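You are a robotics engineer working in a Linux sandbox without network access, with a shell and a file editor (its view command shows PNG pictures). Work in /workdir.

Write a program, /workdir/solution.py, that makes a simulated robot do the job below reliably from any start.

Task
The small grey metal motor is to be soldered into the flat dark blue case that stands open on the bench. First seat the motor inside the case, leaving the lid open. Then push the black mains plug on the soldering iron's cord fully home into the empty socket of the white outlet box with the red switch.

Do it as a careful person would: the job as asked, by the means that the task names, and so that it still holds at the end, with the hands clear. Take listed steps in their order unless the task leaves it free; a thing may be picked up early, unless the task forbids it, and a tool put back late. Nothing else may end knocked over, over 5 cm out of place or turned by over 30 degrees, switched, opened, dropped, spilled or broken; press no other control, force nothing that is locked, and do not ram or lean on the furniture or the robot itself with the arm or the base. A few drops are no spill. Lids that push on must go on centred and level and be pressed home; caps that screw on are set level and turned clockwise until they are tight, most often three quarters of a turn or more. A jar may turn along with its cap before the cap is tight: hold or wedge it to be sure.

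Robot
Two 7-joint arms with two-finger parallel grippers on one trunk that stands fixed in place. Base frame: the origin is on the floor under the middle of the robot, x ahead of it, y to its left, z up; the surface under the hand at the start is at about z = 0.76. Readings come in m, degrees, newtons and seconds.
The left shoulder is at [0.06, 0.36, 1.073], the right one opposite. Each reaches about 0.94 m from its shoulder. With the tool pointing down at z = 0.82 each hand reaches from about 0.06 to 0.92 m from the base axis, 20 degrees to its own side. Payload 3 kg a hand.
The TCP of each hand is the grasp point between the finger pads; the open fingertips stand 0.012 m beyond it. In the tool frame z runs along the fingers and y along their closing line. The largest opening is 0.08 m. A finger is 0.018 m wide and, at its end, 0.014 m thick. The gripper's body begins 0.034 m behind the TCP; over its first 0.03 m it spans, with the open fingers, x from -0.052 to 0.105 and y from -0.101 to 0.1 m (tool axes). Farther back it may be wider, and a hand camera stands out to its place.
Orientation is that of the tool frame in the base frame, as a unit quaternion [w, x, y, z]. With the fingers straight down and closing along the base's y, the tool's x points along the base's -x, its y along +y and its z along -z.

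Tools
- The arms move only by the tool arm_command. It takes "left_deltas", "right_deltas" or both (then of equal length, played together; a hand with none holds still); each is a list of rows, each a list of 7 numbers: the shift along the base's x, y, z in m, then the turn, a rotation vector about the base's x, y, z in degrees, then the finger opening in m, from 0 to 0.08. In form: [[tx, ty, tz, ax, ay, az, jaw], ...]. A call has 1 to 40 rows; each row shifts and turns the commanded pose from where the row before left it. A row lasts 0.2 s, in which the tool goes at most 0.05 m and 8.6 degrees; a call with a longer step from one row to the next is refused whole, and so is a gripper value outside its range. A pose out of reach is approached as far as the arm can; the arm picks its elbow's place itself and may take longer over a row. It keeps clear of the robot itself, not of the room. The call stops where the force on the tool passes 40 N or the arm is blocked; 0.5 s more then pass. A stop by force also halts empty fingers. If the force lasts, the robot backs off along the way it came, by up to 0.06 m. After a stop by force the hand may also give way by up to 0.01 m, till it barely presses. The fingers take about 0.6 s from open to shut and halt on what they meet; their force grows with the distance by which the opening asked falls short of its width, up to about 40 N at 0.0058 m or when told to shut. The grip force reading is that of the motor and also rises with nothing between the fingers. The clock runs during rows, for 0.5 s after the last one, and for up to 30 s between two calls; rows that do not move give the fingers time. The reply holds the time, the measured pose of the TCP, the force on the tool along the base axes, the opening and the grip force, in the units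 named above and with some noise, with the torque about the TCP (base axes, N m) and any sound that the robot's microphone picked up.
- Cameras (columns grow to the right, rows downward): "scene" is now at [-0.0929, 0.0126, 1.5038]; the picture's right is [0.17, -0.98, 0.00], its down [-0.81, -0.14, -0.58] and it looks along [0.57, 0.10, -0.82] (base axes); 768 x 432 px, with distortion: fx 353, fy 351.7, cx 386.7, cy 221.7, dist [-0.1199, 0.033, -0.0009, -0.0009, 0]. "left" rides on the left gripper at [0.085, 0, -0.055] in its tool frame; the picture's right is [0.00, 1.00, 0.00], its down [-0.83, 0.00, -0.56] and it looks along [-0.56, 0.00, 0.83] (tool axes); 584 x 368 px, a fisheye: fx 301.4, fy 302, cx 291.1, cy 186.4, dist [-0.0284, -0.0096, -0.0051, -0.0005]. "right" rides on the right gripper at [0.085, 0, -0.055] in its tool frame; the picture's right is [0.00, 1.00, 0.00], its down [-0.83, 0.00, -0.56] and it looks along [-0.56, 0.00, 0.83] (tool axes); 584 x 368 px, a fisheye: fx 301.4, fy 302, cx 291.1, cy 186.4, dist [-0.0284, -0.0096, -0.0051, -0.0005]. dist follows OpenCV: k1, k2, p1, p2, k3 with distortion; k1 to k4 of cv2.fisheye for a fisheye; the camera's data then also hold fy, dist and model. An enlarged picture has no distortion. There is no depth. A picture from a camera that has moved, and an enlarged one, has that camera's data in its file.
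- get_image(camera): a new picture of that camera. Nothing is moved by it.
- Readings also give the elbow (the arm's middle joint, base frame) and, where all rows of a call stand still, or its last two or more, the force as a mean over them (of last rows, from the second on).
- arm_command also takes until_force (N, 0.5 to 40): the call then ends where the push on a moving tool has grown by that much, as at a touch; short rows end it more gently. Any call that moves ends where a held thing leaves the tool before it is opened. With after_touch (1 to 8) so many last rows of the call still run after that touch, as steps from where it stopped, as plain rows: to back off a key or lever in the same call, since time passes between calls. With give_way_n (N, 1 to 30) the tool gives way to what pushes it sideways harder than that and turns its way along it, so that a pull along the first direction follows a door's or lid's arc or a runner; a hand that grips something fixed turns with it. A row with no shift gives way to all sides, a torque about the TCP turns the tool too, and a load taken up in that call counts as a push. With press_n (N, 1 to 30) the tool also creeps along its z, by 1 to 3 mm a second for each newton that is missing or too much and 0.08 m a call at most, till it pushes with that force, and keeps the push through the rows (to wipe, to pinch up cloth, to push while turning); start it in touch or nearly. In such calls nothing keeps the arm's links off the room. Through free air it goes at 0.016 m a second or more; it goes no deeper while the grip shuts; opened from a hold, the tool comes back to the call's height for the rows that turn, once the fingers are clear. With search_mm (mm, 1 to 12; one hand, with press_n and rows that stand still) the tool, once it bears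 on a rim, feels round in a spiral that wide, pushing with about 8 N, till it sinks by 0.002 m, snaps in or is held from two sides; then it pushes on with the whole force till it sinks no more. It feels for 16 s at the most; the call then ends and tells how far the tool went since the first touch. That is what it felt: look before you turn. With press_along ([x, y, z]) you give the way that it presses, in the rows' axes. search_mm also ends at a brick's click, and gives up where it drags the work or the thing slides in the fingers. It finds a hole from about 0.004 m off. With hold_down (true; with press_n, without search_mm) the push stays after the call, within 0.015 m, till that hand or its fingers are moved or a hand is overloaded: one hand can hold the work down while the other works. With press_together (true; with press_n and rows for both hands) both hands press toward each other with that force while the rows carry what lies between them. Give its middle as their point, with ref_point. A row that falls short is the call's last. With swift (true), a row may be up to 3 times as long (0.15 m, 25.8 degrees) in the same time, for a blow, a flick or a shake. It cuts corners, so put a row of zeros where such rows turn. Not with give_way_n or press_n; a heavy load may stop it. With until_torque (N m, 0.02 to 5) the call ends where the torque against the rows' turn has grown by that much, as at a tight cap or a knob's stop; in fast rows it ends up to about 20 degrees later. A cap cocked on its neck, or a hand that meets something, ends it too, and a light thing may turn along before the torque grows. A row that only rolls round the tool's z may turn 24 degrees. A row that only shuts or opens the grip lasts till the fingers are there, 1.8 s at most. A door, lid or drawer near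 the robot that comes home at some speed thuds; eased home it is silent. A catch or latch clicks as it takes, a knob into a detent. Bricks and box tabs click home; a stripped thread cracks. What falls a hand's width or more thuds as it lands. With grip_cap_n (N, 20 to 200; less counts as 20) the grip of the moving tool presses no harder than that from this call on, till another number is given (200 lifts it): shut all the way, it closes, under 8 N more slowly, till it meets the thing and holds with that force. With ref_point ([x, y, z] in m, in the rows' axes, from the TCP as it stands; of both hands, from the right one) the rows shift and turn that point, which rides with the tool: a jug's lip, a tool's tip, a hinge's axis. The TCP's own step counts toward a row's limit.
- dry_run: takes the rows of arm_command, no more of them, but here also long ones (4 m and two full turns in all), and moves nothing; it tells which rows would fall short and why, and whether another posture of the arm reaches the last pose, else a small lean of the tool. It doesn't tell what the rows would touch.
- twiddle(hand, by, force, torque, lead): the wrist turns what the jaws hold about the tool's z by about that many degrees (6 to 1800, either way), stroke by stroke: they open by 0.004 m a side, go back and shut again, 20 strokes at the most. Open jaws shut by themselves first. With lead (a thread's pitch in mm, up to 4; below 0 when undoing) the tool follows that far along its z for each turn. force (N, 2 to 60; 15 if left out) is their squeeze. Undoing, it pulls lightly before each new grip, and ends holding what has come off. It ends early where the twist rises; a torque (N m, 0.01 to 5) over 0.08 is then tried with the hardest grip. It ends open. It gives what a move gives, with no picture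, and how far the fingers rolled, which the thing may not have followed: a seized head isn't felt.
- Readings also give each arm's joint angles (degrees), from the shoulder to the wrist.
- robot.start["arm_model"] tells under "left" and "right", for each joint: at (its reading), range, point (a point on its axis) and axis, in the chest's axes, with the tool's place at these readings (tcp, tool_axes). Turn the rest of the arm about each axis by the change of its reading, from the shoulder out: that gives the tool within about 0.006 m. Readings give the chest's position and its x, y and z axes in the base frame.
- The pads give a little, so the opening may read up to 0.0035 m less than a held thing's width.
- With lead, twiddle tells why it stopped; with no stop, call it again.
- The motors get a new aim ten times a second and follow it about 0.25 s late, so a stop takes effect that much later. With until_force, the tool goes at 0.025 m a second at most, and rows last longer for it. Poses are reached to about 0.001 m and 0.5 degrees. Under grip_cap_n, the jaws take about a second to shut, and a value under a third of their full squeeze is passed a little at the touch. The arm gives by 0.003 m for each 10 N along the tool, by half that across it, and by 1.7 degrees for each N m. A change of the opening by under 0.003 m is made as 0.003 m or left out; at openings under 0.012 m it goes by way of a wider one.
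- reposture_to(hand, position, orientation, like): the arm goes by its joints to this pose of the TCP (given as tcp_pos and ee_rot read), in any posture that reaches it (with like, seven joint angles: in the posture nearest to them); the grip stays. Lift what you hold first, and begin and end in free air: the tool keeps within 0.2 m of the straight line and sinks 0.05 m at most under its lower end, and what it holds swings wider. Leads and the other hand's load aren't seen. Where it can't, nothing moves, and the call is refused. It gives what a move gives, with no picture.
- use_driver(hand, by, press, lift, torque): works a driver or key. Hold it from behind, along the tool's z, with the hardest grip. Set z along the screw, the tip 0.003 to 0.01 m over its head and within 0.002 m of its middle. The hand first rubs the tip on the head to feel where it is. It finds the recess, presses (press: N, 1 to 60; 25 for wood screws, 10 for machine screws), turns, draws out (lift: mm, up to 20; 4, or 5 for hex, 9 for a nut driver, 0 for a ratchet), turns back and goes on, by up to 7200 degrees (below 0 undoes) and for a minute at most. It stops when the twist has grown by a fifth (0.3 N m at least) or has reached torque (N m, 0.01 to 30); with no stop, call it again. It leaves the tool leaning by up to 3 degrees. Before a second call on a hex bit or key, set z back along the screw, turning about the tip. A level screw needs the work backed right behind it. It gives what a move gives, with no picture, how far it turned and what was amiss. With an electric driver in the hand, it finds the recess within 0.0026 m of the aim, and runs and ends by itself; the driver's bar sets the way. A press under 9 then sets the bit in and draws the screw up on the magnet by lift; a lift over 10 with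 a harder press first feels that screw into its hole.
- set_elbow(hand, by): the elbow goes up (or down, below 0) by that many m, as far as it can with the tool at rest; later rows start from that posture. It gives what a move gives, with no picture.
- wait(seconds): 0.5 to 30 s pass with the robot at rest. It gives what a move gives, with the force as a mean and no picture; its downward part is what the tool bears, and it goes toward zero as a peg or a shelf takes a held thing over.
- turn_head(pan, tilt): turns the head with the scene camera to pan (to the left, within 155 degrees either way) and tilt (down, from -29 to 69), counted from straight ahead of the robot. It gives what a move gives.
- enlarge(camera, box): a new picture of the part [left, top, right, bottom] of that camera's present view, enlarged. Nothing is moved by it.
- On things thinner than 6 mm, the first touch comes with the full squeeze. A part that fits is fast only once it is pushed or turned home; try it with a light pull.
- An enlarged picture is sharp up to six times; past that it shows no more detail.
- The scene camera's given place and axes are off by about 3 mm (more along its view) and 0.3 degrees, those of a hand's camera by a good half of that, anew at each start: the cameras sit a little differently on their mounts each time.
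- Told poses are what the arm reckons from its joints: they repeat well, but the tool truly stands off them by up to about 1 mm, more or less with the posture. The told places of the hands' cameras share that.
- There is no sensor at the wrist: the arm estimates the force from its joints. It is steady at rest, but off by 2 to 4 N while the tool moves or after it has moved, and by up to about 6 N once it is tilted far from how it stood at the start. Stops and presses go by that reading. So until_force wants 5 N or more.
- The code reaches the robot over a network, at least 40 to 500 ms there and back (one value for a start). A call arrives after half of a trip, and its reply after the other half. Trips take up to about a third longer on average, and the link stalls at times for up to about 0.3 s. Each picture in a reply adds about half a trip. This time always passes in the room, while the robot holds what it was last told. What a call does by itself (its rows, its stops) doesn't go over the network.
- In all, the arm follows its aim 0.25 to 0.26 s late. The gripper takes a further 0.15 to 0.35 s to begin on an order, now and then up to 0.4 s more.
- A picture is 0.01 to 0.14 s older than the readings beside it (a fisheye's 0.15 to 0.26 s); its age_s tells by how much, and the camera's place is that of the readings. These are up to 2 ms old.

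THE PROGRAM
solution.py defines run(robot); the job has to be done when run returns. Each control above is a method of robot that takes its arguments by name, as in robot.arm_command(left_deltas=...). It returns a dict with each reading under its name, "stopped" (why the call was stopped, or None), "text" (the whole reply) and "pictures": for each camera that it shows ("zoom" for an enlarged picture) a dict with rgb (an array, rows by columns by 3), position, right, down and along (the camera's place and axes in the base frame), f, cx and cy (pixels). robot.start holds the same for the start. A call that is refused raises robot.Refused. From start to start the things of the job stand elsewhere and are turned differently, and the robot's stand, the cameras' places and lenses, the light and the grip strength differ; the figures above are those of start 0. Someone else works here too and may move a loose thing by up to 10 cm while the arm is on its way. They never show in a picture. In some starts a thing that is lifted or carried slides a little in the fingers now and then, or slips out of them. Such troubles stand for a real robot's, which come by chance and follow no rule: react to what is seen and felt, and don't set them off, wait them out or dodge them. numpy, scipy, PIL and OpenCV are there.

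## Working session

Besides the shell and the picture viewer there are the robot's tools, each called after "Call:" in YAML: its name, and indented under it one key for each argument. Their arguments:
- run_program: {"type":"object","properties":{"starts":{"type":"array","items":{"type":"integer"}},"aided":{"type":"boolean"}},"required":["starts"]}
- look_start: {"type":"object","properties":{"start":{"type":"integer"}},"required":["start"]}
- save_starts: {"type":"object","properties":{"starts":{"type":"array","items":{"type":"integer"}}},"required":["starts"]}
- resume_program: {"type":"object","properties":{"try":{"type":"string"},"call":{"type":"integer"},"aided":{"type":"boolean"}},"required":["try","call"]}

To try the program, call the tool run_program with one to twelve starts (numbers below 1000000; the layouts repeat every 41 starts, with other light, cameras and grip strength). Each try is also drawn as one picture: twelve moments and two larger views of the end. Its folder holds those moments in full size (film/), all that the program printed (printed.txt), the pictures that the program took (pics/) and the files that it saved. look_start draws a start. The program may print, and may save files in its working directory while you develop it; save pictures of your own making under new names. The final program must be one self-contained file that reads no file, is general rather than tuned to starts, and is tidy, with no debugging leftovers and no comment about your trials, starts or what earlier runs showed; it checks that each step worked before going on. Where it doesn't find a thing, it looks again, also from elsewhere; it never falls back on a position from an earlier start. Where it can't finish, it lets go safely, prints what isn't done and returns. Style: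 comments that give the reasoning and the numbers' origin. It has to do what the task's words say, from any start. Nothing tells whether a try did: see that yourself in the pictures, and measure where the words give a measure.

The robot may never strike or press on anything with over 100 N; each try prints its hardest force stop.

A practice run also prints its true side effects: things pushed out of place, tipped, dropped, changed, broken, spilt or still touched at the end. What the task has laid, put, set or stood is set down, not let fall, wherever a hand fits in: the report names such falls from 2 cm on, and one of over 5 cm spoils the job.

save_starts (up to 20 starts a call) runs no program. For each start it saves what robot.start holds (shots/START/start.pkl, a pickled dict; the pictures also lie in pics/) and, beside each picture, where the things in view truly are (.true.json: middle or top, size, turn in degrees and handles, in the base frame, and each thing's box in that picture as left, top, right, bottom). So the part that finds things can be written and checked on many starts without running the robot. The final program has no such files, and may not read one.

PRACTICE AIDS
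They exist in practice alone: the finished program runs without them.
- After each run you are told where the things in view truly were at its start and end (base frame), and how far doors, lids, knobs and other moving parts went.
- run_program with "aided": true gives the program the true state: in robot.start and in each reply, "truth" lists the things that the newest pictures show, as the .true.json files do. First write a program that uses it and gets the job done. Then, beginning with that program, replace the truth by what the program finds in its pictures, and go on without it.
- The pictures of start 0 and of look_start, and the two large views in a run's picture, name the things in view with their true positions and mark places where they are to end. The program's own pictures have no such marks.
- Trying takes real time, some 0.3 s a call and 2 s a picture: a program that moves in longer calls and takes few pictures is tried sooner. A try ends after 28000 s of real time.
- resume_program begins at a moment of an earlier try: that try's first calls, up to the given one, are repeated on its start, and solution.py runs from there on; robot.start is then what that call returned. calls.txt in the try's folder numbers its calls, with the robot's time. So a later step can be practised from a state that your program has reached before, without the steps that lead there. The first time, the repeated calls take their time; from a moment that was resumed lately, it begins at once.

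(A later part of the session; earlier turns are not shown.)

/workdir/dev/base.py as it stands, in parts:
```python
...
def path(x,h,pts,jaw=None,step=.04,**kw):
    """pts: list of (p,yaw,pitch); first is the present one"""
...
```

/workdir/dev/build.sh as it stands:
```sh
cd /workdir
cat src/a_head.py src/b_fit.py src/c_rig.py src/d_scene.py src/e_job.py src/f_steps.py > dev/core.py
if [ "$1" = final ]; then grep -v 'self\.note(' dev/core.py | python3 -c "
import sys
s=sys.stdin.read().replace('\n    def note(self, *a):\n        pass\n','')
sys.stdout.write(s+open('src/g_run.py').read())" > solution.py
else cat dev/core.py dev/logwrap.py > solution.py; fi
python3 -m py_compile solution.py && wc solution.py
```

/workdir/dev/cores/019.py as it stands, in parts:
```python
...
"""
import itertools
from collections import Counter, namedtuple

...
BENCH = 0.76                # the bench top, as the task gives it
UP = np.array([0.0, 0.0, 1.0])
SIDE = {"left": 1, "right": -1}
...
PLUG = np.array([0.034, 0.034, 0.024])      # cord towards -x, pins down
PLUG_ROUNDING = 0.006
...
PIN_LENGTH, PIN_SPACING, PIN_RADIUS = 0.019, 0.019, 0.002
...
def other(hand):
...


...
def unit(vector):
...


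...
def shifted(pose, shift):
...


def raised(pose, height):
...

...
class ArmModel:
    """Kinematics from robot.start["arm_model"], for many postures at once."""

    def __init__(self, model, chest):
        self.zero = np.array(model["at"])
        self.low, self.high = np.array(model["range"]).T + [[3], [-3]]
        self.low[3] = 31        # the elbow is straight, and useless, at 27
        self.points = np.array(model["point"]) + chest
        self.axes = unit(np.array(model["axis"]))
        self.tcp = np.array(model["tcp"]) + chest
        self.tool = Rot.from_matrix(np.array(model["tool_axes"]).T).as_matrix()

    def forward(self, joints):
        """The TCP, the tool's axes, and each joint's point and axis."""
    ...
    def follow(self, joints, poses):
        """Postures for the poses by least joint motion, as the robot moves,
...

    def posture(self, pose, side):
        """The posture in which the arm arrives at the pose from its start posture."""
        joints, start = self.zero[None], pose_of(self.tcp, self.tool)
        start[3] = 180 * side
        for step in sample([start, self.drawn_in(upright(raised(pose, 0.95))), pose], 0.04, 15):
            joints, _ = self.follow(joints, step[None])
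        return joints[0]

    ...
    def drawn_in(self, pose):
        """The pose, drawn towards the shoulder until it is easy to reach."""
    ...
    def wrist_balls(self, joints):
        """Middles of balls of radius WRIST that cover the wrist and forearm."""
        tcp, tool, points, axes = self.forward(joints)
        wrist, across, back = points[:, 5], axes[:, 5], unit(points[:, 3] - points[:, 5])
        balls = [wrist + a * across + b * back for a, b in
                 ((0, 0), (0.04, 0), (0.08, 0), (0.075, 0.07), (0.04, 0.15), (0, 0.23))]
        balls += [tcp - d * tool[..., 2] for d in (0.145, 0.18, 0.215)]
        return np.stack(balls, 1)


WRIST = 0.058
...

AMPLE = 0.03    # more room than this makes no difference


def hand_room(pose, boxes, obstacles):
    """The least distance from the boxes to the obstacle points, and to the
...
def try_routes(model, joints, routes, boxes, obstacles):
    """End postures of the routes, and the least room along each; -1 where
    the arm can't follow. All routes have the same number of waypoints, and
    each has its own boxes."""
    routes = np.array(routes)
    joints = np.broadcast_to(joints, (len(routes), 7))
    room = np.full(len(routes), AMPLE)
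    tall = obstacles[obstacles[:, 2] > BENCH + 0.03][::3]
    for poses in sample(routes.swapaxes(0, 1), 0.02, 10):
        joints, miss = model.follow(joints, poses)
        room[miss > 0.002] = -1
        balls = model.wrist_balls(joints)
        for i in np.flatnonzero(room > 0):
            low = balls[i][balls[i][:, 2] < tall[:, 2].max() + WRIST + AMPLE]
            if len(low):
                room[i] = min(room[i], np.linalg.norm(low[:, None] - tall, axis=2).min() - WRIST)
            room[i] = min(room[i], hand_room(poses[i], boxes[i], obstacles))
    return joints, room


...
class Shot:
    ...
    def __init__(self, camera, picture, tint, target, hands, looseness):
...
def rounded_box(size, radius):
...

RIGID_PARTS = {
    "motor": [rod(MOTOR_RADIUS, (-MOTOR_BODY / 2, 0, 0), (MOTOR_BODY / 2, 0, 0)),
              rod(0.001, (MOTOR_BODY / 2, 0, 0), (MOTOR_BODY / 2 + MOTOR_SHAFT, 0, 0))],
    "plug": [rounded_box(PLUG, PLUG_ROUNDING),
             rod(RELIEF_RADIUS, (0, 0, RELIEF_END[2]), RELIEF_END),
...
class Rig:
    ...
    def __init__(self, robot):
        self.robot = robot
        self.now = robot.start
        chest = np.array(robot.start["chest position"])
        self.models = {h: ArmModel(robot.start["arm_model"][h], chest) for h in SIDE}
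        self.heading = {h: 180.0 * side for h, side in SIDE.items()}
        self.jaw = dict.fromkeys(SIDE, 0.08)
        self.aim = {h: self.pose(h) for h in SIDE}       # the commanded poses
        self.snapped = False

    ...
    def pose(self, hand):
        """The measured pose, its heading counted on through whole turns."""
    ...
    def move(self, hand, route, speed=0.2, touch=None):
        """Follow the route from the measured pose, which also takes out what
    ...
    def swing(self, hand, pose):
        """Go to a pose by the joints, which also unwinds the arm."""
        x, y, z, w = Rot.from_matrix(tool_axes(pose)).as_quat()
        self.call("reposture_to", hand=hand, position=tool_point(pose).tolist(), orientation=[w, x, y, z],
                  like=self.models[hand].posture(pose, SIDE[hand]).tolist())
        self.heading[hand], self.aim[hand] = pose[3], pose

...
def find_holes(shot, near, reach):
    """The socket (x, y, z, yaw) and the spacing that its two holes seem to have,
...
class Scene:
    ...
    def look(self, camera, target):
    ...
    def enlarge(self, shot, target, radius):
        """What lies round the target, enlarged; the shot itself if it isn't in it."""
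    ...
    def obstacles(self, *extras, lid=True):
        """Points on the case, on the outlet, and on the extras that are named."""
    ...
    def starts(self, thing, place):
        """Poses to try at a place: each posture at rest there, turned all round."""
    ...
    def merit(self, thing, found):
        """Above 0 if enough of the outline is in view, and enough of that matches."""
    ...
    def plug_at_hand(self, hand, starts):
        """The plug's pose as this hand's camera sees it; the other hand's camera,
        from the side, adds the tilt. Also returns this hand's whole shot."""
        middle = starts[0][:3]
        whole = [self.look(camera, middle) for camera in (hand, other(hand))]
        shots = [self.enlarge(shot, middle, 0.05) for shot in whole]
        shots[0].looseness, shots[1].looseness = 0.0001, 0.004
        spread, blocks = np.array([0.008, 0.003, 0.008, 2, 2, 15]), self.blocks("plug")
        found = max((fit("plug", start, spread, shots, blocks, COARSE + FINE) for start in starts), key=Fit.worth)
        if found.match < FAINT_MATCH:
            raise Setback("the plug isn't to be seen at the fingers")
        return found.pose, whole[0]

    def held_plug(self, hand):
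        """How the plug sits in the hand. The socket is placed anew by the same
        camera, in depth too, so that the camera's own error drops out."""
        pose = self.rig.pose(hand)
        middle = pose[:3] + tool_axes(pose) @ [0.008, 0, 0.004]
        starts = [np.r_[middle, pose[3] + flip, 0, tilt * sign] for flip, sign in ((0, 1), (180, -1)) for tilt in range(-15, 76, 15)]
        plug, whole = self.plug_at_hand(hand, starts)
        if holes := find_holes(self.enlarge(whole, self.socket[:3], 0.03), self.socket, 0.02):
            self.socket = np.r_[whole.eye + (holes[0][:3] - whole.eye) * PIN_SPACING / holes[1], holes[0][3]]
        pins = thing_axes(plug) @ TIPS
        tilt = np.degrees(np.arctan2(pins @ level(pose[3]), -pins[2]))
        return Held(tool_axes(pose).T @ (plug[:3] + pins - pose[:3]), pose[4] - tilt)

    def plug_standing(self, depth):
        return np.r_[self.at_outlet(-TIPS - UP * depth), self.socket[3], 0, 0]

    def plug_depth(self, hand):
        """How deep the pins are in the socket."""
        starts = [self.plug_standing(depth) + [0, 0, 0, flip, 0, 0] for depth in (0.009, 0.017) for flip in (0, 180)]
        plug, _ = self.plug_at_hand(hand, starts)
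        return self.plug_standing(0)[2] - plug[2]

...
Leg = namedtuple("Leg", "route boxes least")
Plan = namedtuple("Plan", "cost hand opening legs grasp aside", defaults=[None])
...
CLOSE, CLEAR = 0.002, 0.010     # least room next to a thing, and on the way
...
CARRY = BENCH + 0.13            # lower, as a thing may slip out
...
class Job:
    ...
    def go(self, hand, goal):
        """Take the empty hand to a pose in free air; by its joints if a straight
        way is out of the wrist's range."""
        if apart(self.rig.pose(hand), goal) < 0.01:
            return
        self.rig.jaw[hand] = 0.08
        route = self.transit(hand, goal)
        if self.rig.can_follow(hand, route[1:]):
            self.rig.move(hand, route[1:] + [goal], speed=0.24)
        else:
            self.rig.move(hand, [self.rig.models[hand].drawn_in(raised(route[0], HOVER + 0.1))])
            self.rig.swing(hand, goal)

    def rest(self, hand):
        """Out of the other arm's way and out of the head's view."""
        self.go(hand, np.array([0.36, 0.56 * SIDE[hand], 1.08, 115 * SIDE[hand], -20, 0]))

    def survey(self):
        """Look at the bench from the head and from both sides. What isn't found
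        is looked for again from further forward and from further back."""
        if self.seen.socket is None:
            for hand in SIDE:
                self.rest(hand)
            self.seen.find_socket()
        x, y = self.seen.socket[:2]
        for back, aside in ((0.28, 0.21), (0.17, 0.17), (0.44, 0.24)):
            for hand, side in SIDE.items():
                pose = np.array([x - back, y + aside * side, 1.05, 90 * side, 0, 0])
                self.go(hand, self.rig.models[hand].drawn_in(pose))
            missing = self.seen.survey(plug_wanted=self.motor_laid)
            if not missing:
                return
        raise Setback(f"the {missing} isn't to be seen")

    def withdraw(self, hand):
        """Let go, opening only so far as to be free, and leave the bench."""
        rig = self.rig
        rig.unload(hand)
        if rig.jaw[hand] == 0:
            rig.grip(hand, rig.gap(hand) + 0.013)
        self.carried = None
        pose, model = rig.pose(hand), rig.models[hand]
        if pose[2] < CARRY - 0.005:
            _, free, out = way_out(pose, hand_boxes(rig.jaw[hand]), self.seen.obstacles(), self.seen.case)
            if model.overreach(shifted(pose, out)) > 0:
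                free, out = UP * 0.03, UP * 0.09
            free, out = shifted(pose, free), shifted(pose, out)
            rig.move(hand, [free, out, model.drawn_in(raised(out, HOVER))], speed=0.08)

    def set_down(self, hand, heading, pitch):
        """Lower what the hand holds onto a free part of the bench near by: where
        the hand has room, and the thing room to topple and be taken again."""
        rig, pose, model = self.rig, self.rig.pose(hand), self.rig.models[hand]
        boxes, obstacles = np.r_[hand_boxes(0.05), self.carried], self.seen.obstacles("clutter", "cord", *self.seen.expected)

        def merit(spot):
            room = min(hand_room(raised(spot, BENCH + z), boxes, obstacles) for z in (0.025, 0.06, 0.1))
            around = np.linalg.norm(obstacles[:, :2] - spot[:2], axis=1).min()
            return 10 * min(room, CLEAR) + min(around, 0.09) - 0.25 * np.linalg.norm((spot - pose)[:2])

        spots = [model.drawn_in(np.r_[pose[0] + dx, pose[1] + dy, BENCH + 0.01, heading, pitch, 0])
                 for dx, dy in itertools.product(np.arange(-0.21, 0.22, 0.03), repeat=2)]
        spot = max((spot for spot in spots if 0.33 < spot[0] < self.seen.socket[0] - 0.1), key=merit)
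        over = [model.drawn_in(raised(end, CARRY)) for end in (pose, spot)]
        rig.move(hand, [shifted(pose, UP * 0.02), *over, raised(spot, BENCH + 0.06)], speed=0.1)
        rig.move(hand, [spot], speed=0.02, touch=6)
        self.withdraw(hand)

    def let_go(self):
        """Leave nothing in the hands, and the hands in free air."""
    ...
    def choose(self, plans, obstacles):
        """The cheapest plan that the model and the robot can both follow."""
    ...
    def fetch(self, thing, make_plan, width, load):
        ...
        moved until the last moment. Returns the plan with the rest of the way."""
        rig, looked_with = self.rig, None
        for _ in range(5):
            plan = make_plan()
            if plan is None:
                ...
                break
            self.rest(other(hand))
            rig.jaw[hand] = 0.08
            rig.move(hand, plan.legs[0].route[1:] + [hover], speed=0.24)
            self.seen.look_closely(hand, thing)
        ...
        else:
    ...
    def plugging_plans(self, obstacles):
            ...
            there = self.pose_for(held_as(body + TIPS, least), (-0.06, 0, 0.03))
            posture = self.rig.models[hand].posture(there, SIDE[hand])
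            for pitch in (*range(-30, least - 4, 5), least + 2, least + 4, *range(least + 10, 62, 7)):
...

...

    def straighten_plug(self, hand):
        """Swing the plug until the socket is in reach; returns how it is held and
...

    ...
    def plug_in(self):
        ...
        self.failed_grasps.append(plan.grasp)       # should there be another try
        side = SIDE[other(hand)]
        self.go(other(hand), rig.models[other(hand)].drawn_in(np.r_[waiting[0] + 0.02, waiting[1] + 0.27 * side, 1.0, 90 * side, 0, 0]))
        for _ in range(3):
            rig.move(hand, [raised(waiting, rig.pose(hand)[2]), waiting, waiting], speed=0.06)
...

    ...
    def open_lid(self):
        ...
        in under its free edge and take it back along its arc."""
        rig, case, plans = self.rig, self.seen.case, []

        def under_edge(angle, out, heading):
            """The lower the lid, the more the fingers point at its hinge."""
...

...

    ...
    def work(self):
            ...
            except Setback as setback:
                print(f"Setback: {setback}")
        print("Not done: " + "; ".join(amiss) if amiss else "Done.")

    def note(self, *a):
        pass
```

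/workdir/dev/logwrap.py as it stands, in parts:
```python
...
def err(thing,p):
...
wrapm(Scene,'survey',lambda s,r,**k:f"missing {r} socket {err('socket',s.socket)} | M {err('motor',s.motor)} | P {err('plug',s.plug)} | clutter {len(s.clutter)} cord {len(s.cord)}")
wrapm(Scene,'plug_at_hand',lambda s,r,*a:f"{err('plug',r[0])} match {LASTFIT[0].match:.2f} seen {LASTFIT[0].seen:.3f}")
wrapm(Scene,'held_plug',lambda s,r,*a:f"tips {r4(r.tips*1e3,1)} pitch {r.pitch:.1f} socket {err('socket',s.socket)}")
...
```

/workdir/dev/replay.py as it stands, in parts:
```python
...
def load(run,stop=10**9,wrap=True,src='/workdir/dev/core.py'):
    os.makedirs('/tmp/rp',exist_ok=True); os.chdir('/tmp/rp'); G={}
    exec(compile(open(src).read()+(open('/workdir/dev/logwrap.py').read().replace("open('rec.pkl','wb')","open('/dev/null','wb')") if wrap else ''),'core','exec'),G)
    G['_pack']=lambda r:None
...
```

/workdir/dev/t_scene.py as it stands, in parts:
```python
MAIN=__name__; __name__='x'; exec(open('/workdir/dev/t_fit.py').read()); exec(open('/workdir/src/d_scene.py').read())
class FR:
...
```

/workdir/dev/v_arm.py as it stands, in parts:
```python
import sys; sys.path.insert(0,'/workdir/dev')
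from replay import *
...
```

View /tmp/a.png

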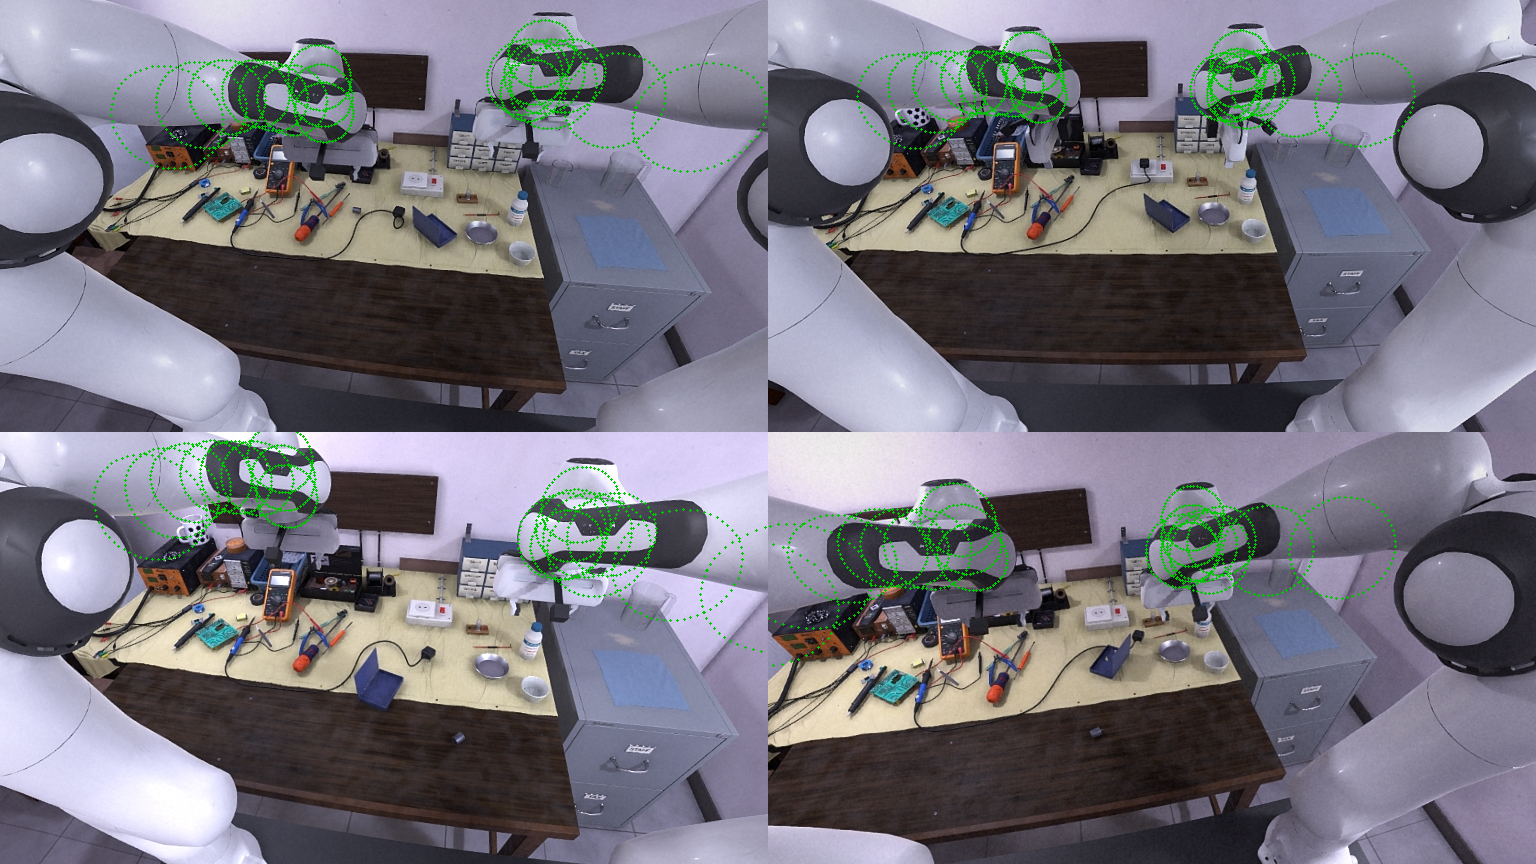

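```bash
cd /workdir && cat > dev/ed.py <<'EOF'
def ed(name,*pairs):
    p='/workdir/src/'+name+'.py'; s=open(p).read()
    for old,new in zip(pairs[::2],pairs[1::2]):
        assert s.count(old)==1,(s.count(old),old); s=s.replace(old,new)
    open(p,'w').write(s)
EOF
python3 - <<'EOF'
import sys; sys.path.insert(0,'/workdir/dev')
from ed import ed
ed('a_head',
'''    def __init__(self, model, chest):
        self.zero''','''    def __init__(self, model, chest, side):
        self.side = side
        self.zero''',
'def posture(self, pose, side):','def posture(self, pose):',
'start[3] = 180 * side','start[3] = 180 * self.side',
'''        """Middles of balls of radius WRIST that cover the wrist and forearm."""
        tcp, tool, points, axes = self.forward(joints)
        wrist, across, back = points[:, 5], axes[:, 5], unit(points[:, 3] - points[:, 5])
        balls = [wrist + a * across + b * back for a, b in
                 ((0, 0), (0.04, 0), (0.08, 0), (0.075, 0.07), (0.04, 0.15), (0, 0.23))]
''','''        """Middles of balls of radius WRIST that cover the wrist and the forearm,
        which bulges towards the other arm."""
        tcp, tool, points, axes = self.forward(joints)
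        wrist, inward, back = points[:, 5], -self.side * axes[:, 5], axes[:, 4]
        back = back * np.sign(back[0] @ (points[0, 3] - wrist[0]))
        balls = [wrist + a * inward + b * back for a, b in
                 ((0, 0), (0.04, 0), (0.08, 0), (0.075, 0.07), (0.04, 0.15), (0, 0.23))]
''')
ed('c_rig',
'''{h: ArmModel(robot.start["arm_model"][h], chest) for h in SIDE}''','''{h: ArmModel(robot.start["arm_model"][h], chest, side) for h, side in SIDE.items()}''',
'posture(pose, SIDE[hand])','posture(pose)')
ed('b_fit',
'''RIGID_PARTS = {''','''# The plug's round edges mirror the bench, so it looks 0.5 mm smaller than it is.
RIGID_PARTS = {''',
'rounded_box(PLUG, PLUG_ROUNDING)','rounded_box(PLUG - 0.0005, PLUG_ROUNDING)')
ed('d_scene',
'''        from the side, adds the tilt. Also returns this hand's whole shot."""
        middle = starts[0][:3]
        whole = [self.look(camera, middle) for camera in (hand, other(hand))]
        shots = [self.enlarge(shot, middle, 0.05) for shot in whole]
''','''        from the side, adds the tilt."""
        middle = starts[0][:3]
        shots = [self.enlarge(self.look(camera, middle), middle, 0.05) for camera in (hand, other(hand))]
''',
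'return found.pose, whole[0]','return found.pose',
'''        """How the plug sits in the hand. The socket is placed anew by the same
        camera, in depth too, so that the camera's own error drops out."""
''','''        """How the plug sits in the hand."""
''',
'''        plug, whole = self.plug_at_hand(hand, starts)
        if holes := find_holes(self.enlarge(whole, self.socket[:3], 0.03), self.socket, 0.02):
            self.socket = np.r_[whole.eye + (holes[0][:3] - whole.eye) * PIN_SPACING / holes[1], holes[0][3]]
''','''        plug = self.plug_at_hand(hand, starts)
''',
'''    def plug_standing(self, depth):''','''    def place_socket(self, hand):
        """Place the socket anew, in depth too, by the camera that sees the plug in
        the fingers: that camera's own error then drops out. False if it can't."""
        shot = self.enlarge(self.look(hand, self.socket[:3]), self.socket[:3], 0.03)
        if holes := find_holes(shot, self.socket, 0.02):
            self.socket = np.r_[shot.eye + (holes[0][:3] - shot.eye) * PIN_SPACING / holes[1], holes[0][3]]
        return holes is not None

    def plug_standing(self, depth):''',
'''        plug, _ = self.plug_at_hand(hand, starts)
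        return self.plug_standing(0)[2] - plug[2]''','''        return self.plug_standing(0)[2] - self.plug_at_hand(hand, starts)[2]''')
ed('f_steps',
'posture(there, SIDE[hand])','posture(there)',
'''    def rest(self, hand):
        """Out of the other arm's way and out of the head's view."""
        self.go(hand, np.array([0.36, 0.56 * SIDE[hand], 1.08, 115 * SIDE[hand], -20, 0]))
''','''    def rest(self, *hands):
        """Out of the other arm's way and out of the head's view."""
        for hand in hands:
            self.go(hand, np.array([0.36, 0.56 * SIDE[hand], 1.08, 115 * SIDE[hand], -20, 0]))
''',
'''            for hand in SIDE:
                self.rest(hand)
''','''            self.rest(*SIDE)
''',
'''        rig, looked_with = self.rig, None
''','''        rig, looked_with = self.rig, None
        self.rest(*SIDE)
''',
'''        rig, case, plans = self.rig, self.seen.case, []
''','''        rig, case, plans = self.rig, self.seen.case, []
        self.rest(*SIDE)
''',
'''        self.rest(other(hand))
        rig.jaw[hand] = 0.0
''','''        rig.jaw[hand] = 0.0
''',
'''        def merit(spot):
            room = min(hand_room(raised(spot, BENCH + z), boxes, obstacles) for z in (0.025, 0.06, 0.1))
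            around = np.linalg.norm(obstacles[:, :2] - spot[:2], axis=1).min()
            return 10 * min(room, CLEAR) + min(around, 0.09) - 0.25 * np.linalg.norm((spot - pose)[:2])

        spots = [model.drawn_in(np.r_[pose[0] + dx, pose[1] + dy, BENCH + 0.01, heading, pitch, 0])
                 for dx, dy in itertools.product(np.arange(-0.21, 0.22, 0.03), repeat=2)]
        spot = max((spot for spot in spots if 0.33 < spot[0] < self.seen.socket[0] - 0.1), key=merit)
        over = [model.drawn_in(raised(end, CARRY)) for end in (pose, spot)]
        rig.move(hand, [shifted(pose, UP * 0.02), *over, raised(spot, BENCH + 0.06)], speed=0.1)
        rig.move(hand, [spot], speed=0.02, touch=6)
        self.withdraw(hand)
''','''        steps, plans = np.arange(-0.21, 0.22, 0.03), []
        for dx, dy, share in itertools.product(steps, steps, (1, 0.5)):
            spot = model.drawn_in(np.r_[pose[0] + dx, pose[1] + dy, BENCH + 0.01, heading, share * pitch, 0])
            if 0.33 < spot[0] < self.seen.socket[0] - 0.1:
                room = min(hand_room(raised(spot, BENCH + z), boxes, obstacles) for z in (0.025, 0.06, 0.1))
                around = np.linalg.norm(obstacles[:, :2] - spot[:2], axis=1).min()
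                cost = 5 * np.linalg.norm((spot - pose)[:2]) - 200 * min(room, CLEAR) - 20 * min(around, 0.09) - 2 * share
                over = [model.drawn_in(raised(end, CARRY)) for end in (pose, spot)]
                route = [pose, shifted(pose, UP * 0.02), *over, raised(spot, BENCH + 0.06), spot]
                plans.append(Plan(cost, hand, 0.0, [Leg(route, boxes, OUT_OF_REACH)], None))
        plan = self.choose(plans, obstacles)
        if plan:        # else straight down
            rig.move(hand, plan.legs[0].route[1:-1], speed=0.1)
        rig.move(hand, [np.r_[rig.pose(hand)[:2], BENCH + 0.01, rig.pose(hand)[3:]]], speed=0.02, touch=6)
        self.withdraw(hand)
''',
'''*self.seen.expected)

        steps''','''*self.seen.expected)
        steps''',
'''    def straighten_plug(self, hand):''','''    def look_at_holes(self, hand):
        """From a little to either side, if the cord hangs in front of them."""
        start = self.rig.pose(hand)
        for aside in (0.02, -0.02, 0):
            if self.seen.place_socket(hand):
                break
            self.rig.move(hand, [shifted(start, [0, aside, 0.005])] * 2, speed=0.05)

    def straighten_plug(self, hand):''',
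'''        rig = self.rig
        for _ in range(7):
''','''        rig = self.rig
        self.look_at_holes(hand)
        for _ in range(7):
''',
'''        side = SIDE[other(hand)]
        self.go(other(hand), rig.models[other(hand)].drawn_in(np.r_[waiting[0] + 0.02, waiting[1] + 0.27 * side, 1.0, 90 * side, 0, 0]))
''','''        # The other hand looks on from as far ahead as it reaches, so as to see past the fingers.
        side = SIDE[other(hand)]
        onlooker = np.r_[waiting[0] + 0.12, waiting[1] + 0.26 * side, 0.99, 55 * side, 0, -30 * side]
        self.go(other(hand), rig.models[other(hand)].drawn_in(onlooker))
''',
'''                print(f"Setback: {setback}")
        print(''','''                print(f"Setback: {setback}")
        else:
            with contextlib.suppress(Setback):
                self.let_go()
        print(''')
ed('a_head','import itertools\n','import contextlib\nimport itertools\n',
'''AMPLE = 0.03    # more room than this makes no difference
''','''AMPLE = 0.03            # more room than this makes no difference
OUT_OF_REACH = -1       # the room on a route that the arm can't follow
''',
'''    """End postures of the routes, and the least room along each; -1 where
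    the arm can't follow. All routes have the same number of waypoints, and
    each has its own boxes."""''','''    """End postures of the routes, and the least room along each. All routes
    have the same number of waypoints, and each has its own boxes."""''',
'room[miss > 0.002] = -1','room[miss > 0.002] = OUT_OF_REACH')
s=open('/workdir/dev/logwrap.py').read().replace("err('plug',r[0])","err('plug',r)"); open('/workdir/dev/logwrap.py','w').write(s)
EOF
bash dev/build.sh; sed -i 's/np.array(st\[.chest position.\]))/np.array(st["chest position"]),SIDE[h])/' dev/v_arm.py dev/t_arm.py; python3 dev/v_arm.py >/dev/null; python3 dev/t_arm.py 019_start4 218 262 left | cut -c1-60; python3 -c "
import cv2; a=cv2.imread('/tmp/a.png'); cv2.imwrite('/tmp/a.png',__import__('numpy').vstack([a[:200],a[432:640]]))"
```

```text
 1631 10236 85470 solution.py
218 95.0 room 0.03 ball 2 hand 0.03 lid pt (across,back,thir
219 95.0 room 0.047 ball 2 hand 0.03 lid pt (across,back,thi
225 82.1 room -0.003 ball 2 hand 0.03 lid pt (across,back,th
226 82.1 room -0.004 ball 2 hand 0.03 lid pt (across,back,th
227 78.0 room -0.002 ball 2 hand 0.03 lid pt (across,back,th
228 78.0 room -0.002 ball 2 hand 0.03 lid pt (across,back,th
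229 78.0 room -0.002 ball 2 hand 0.03 lid pt (across,back,th
234 78.0 room -0.002 ball 2 hand 0.03 lid pt (across,back,th
240 78.0 room 0.002 ball 2 hand 0.03 lid pt (across,back,thi
252 78.0 room -0.002 ball 2 hand 0.03 lid pt (across,back,th
258 75.3 room -0.003 ball 2 hand 0.03 lid pt (across,back,th
```

View /tmp/a.png

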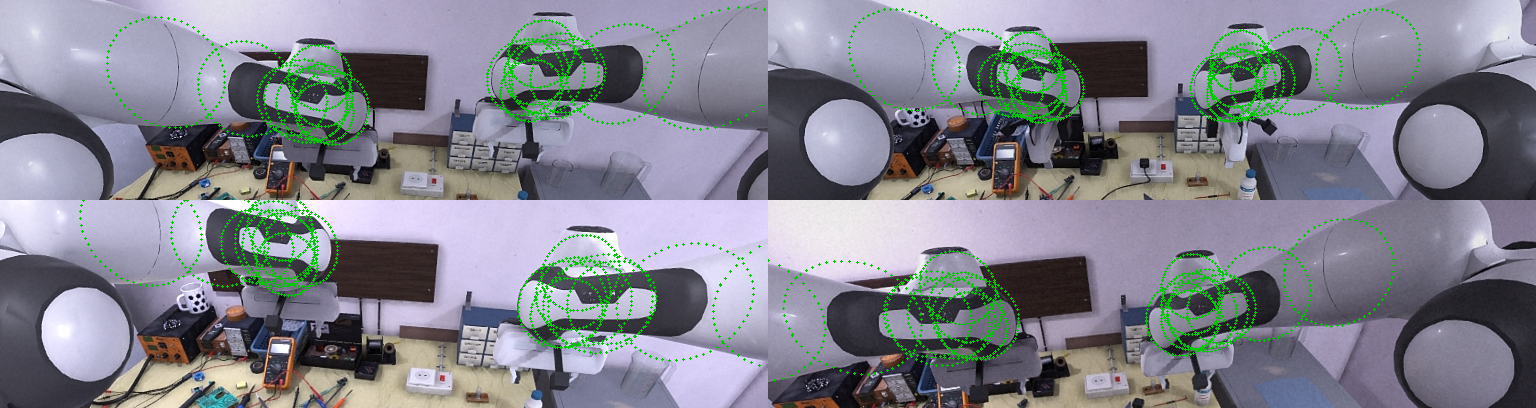

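```bash
cd /workdir && cp dev/core.py dev/cores/020.py
```

```text
(no output)
```

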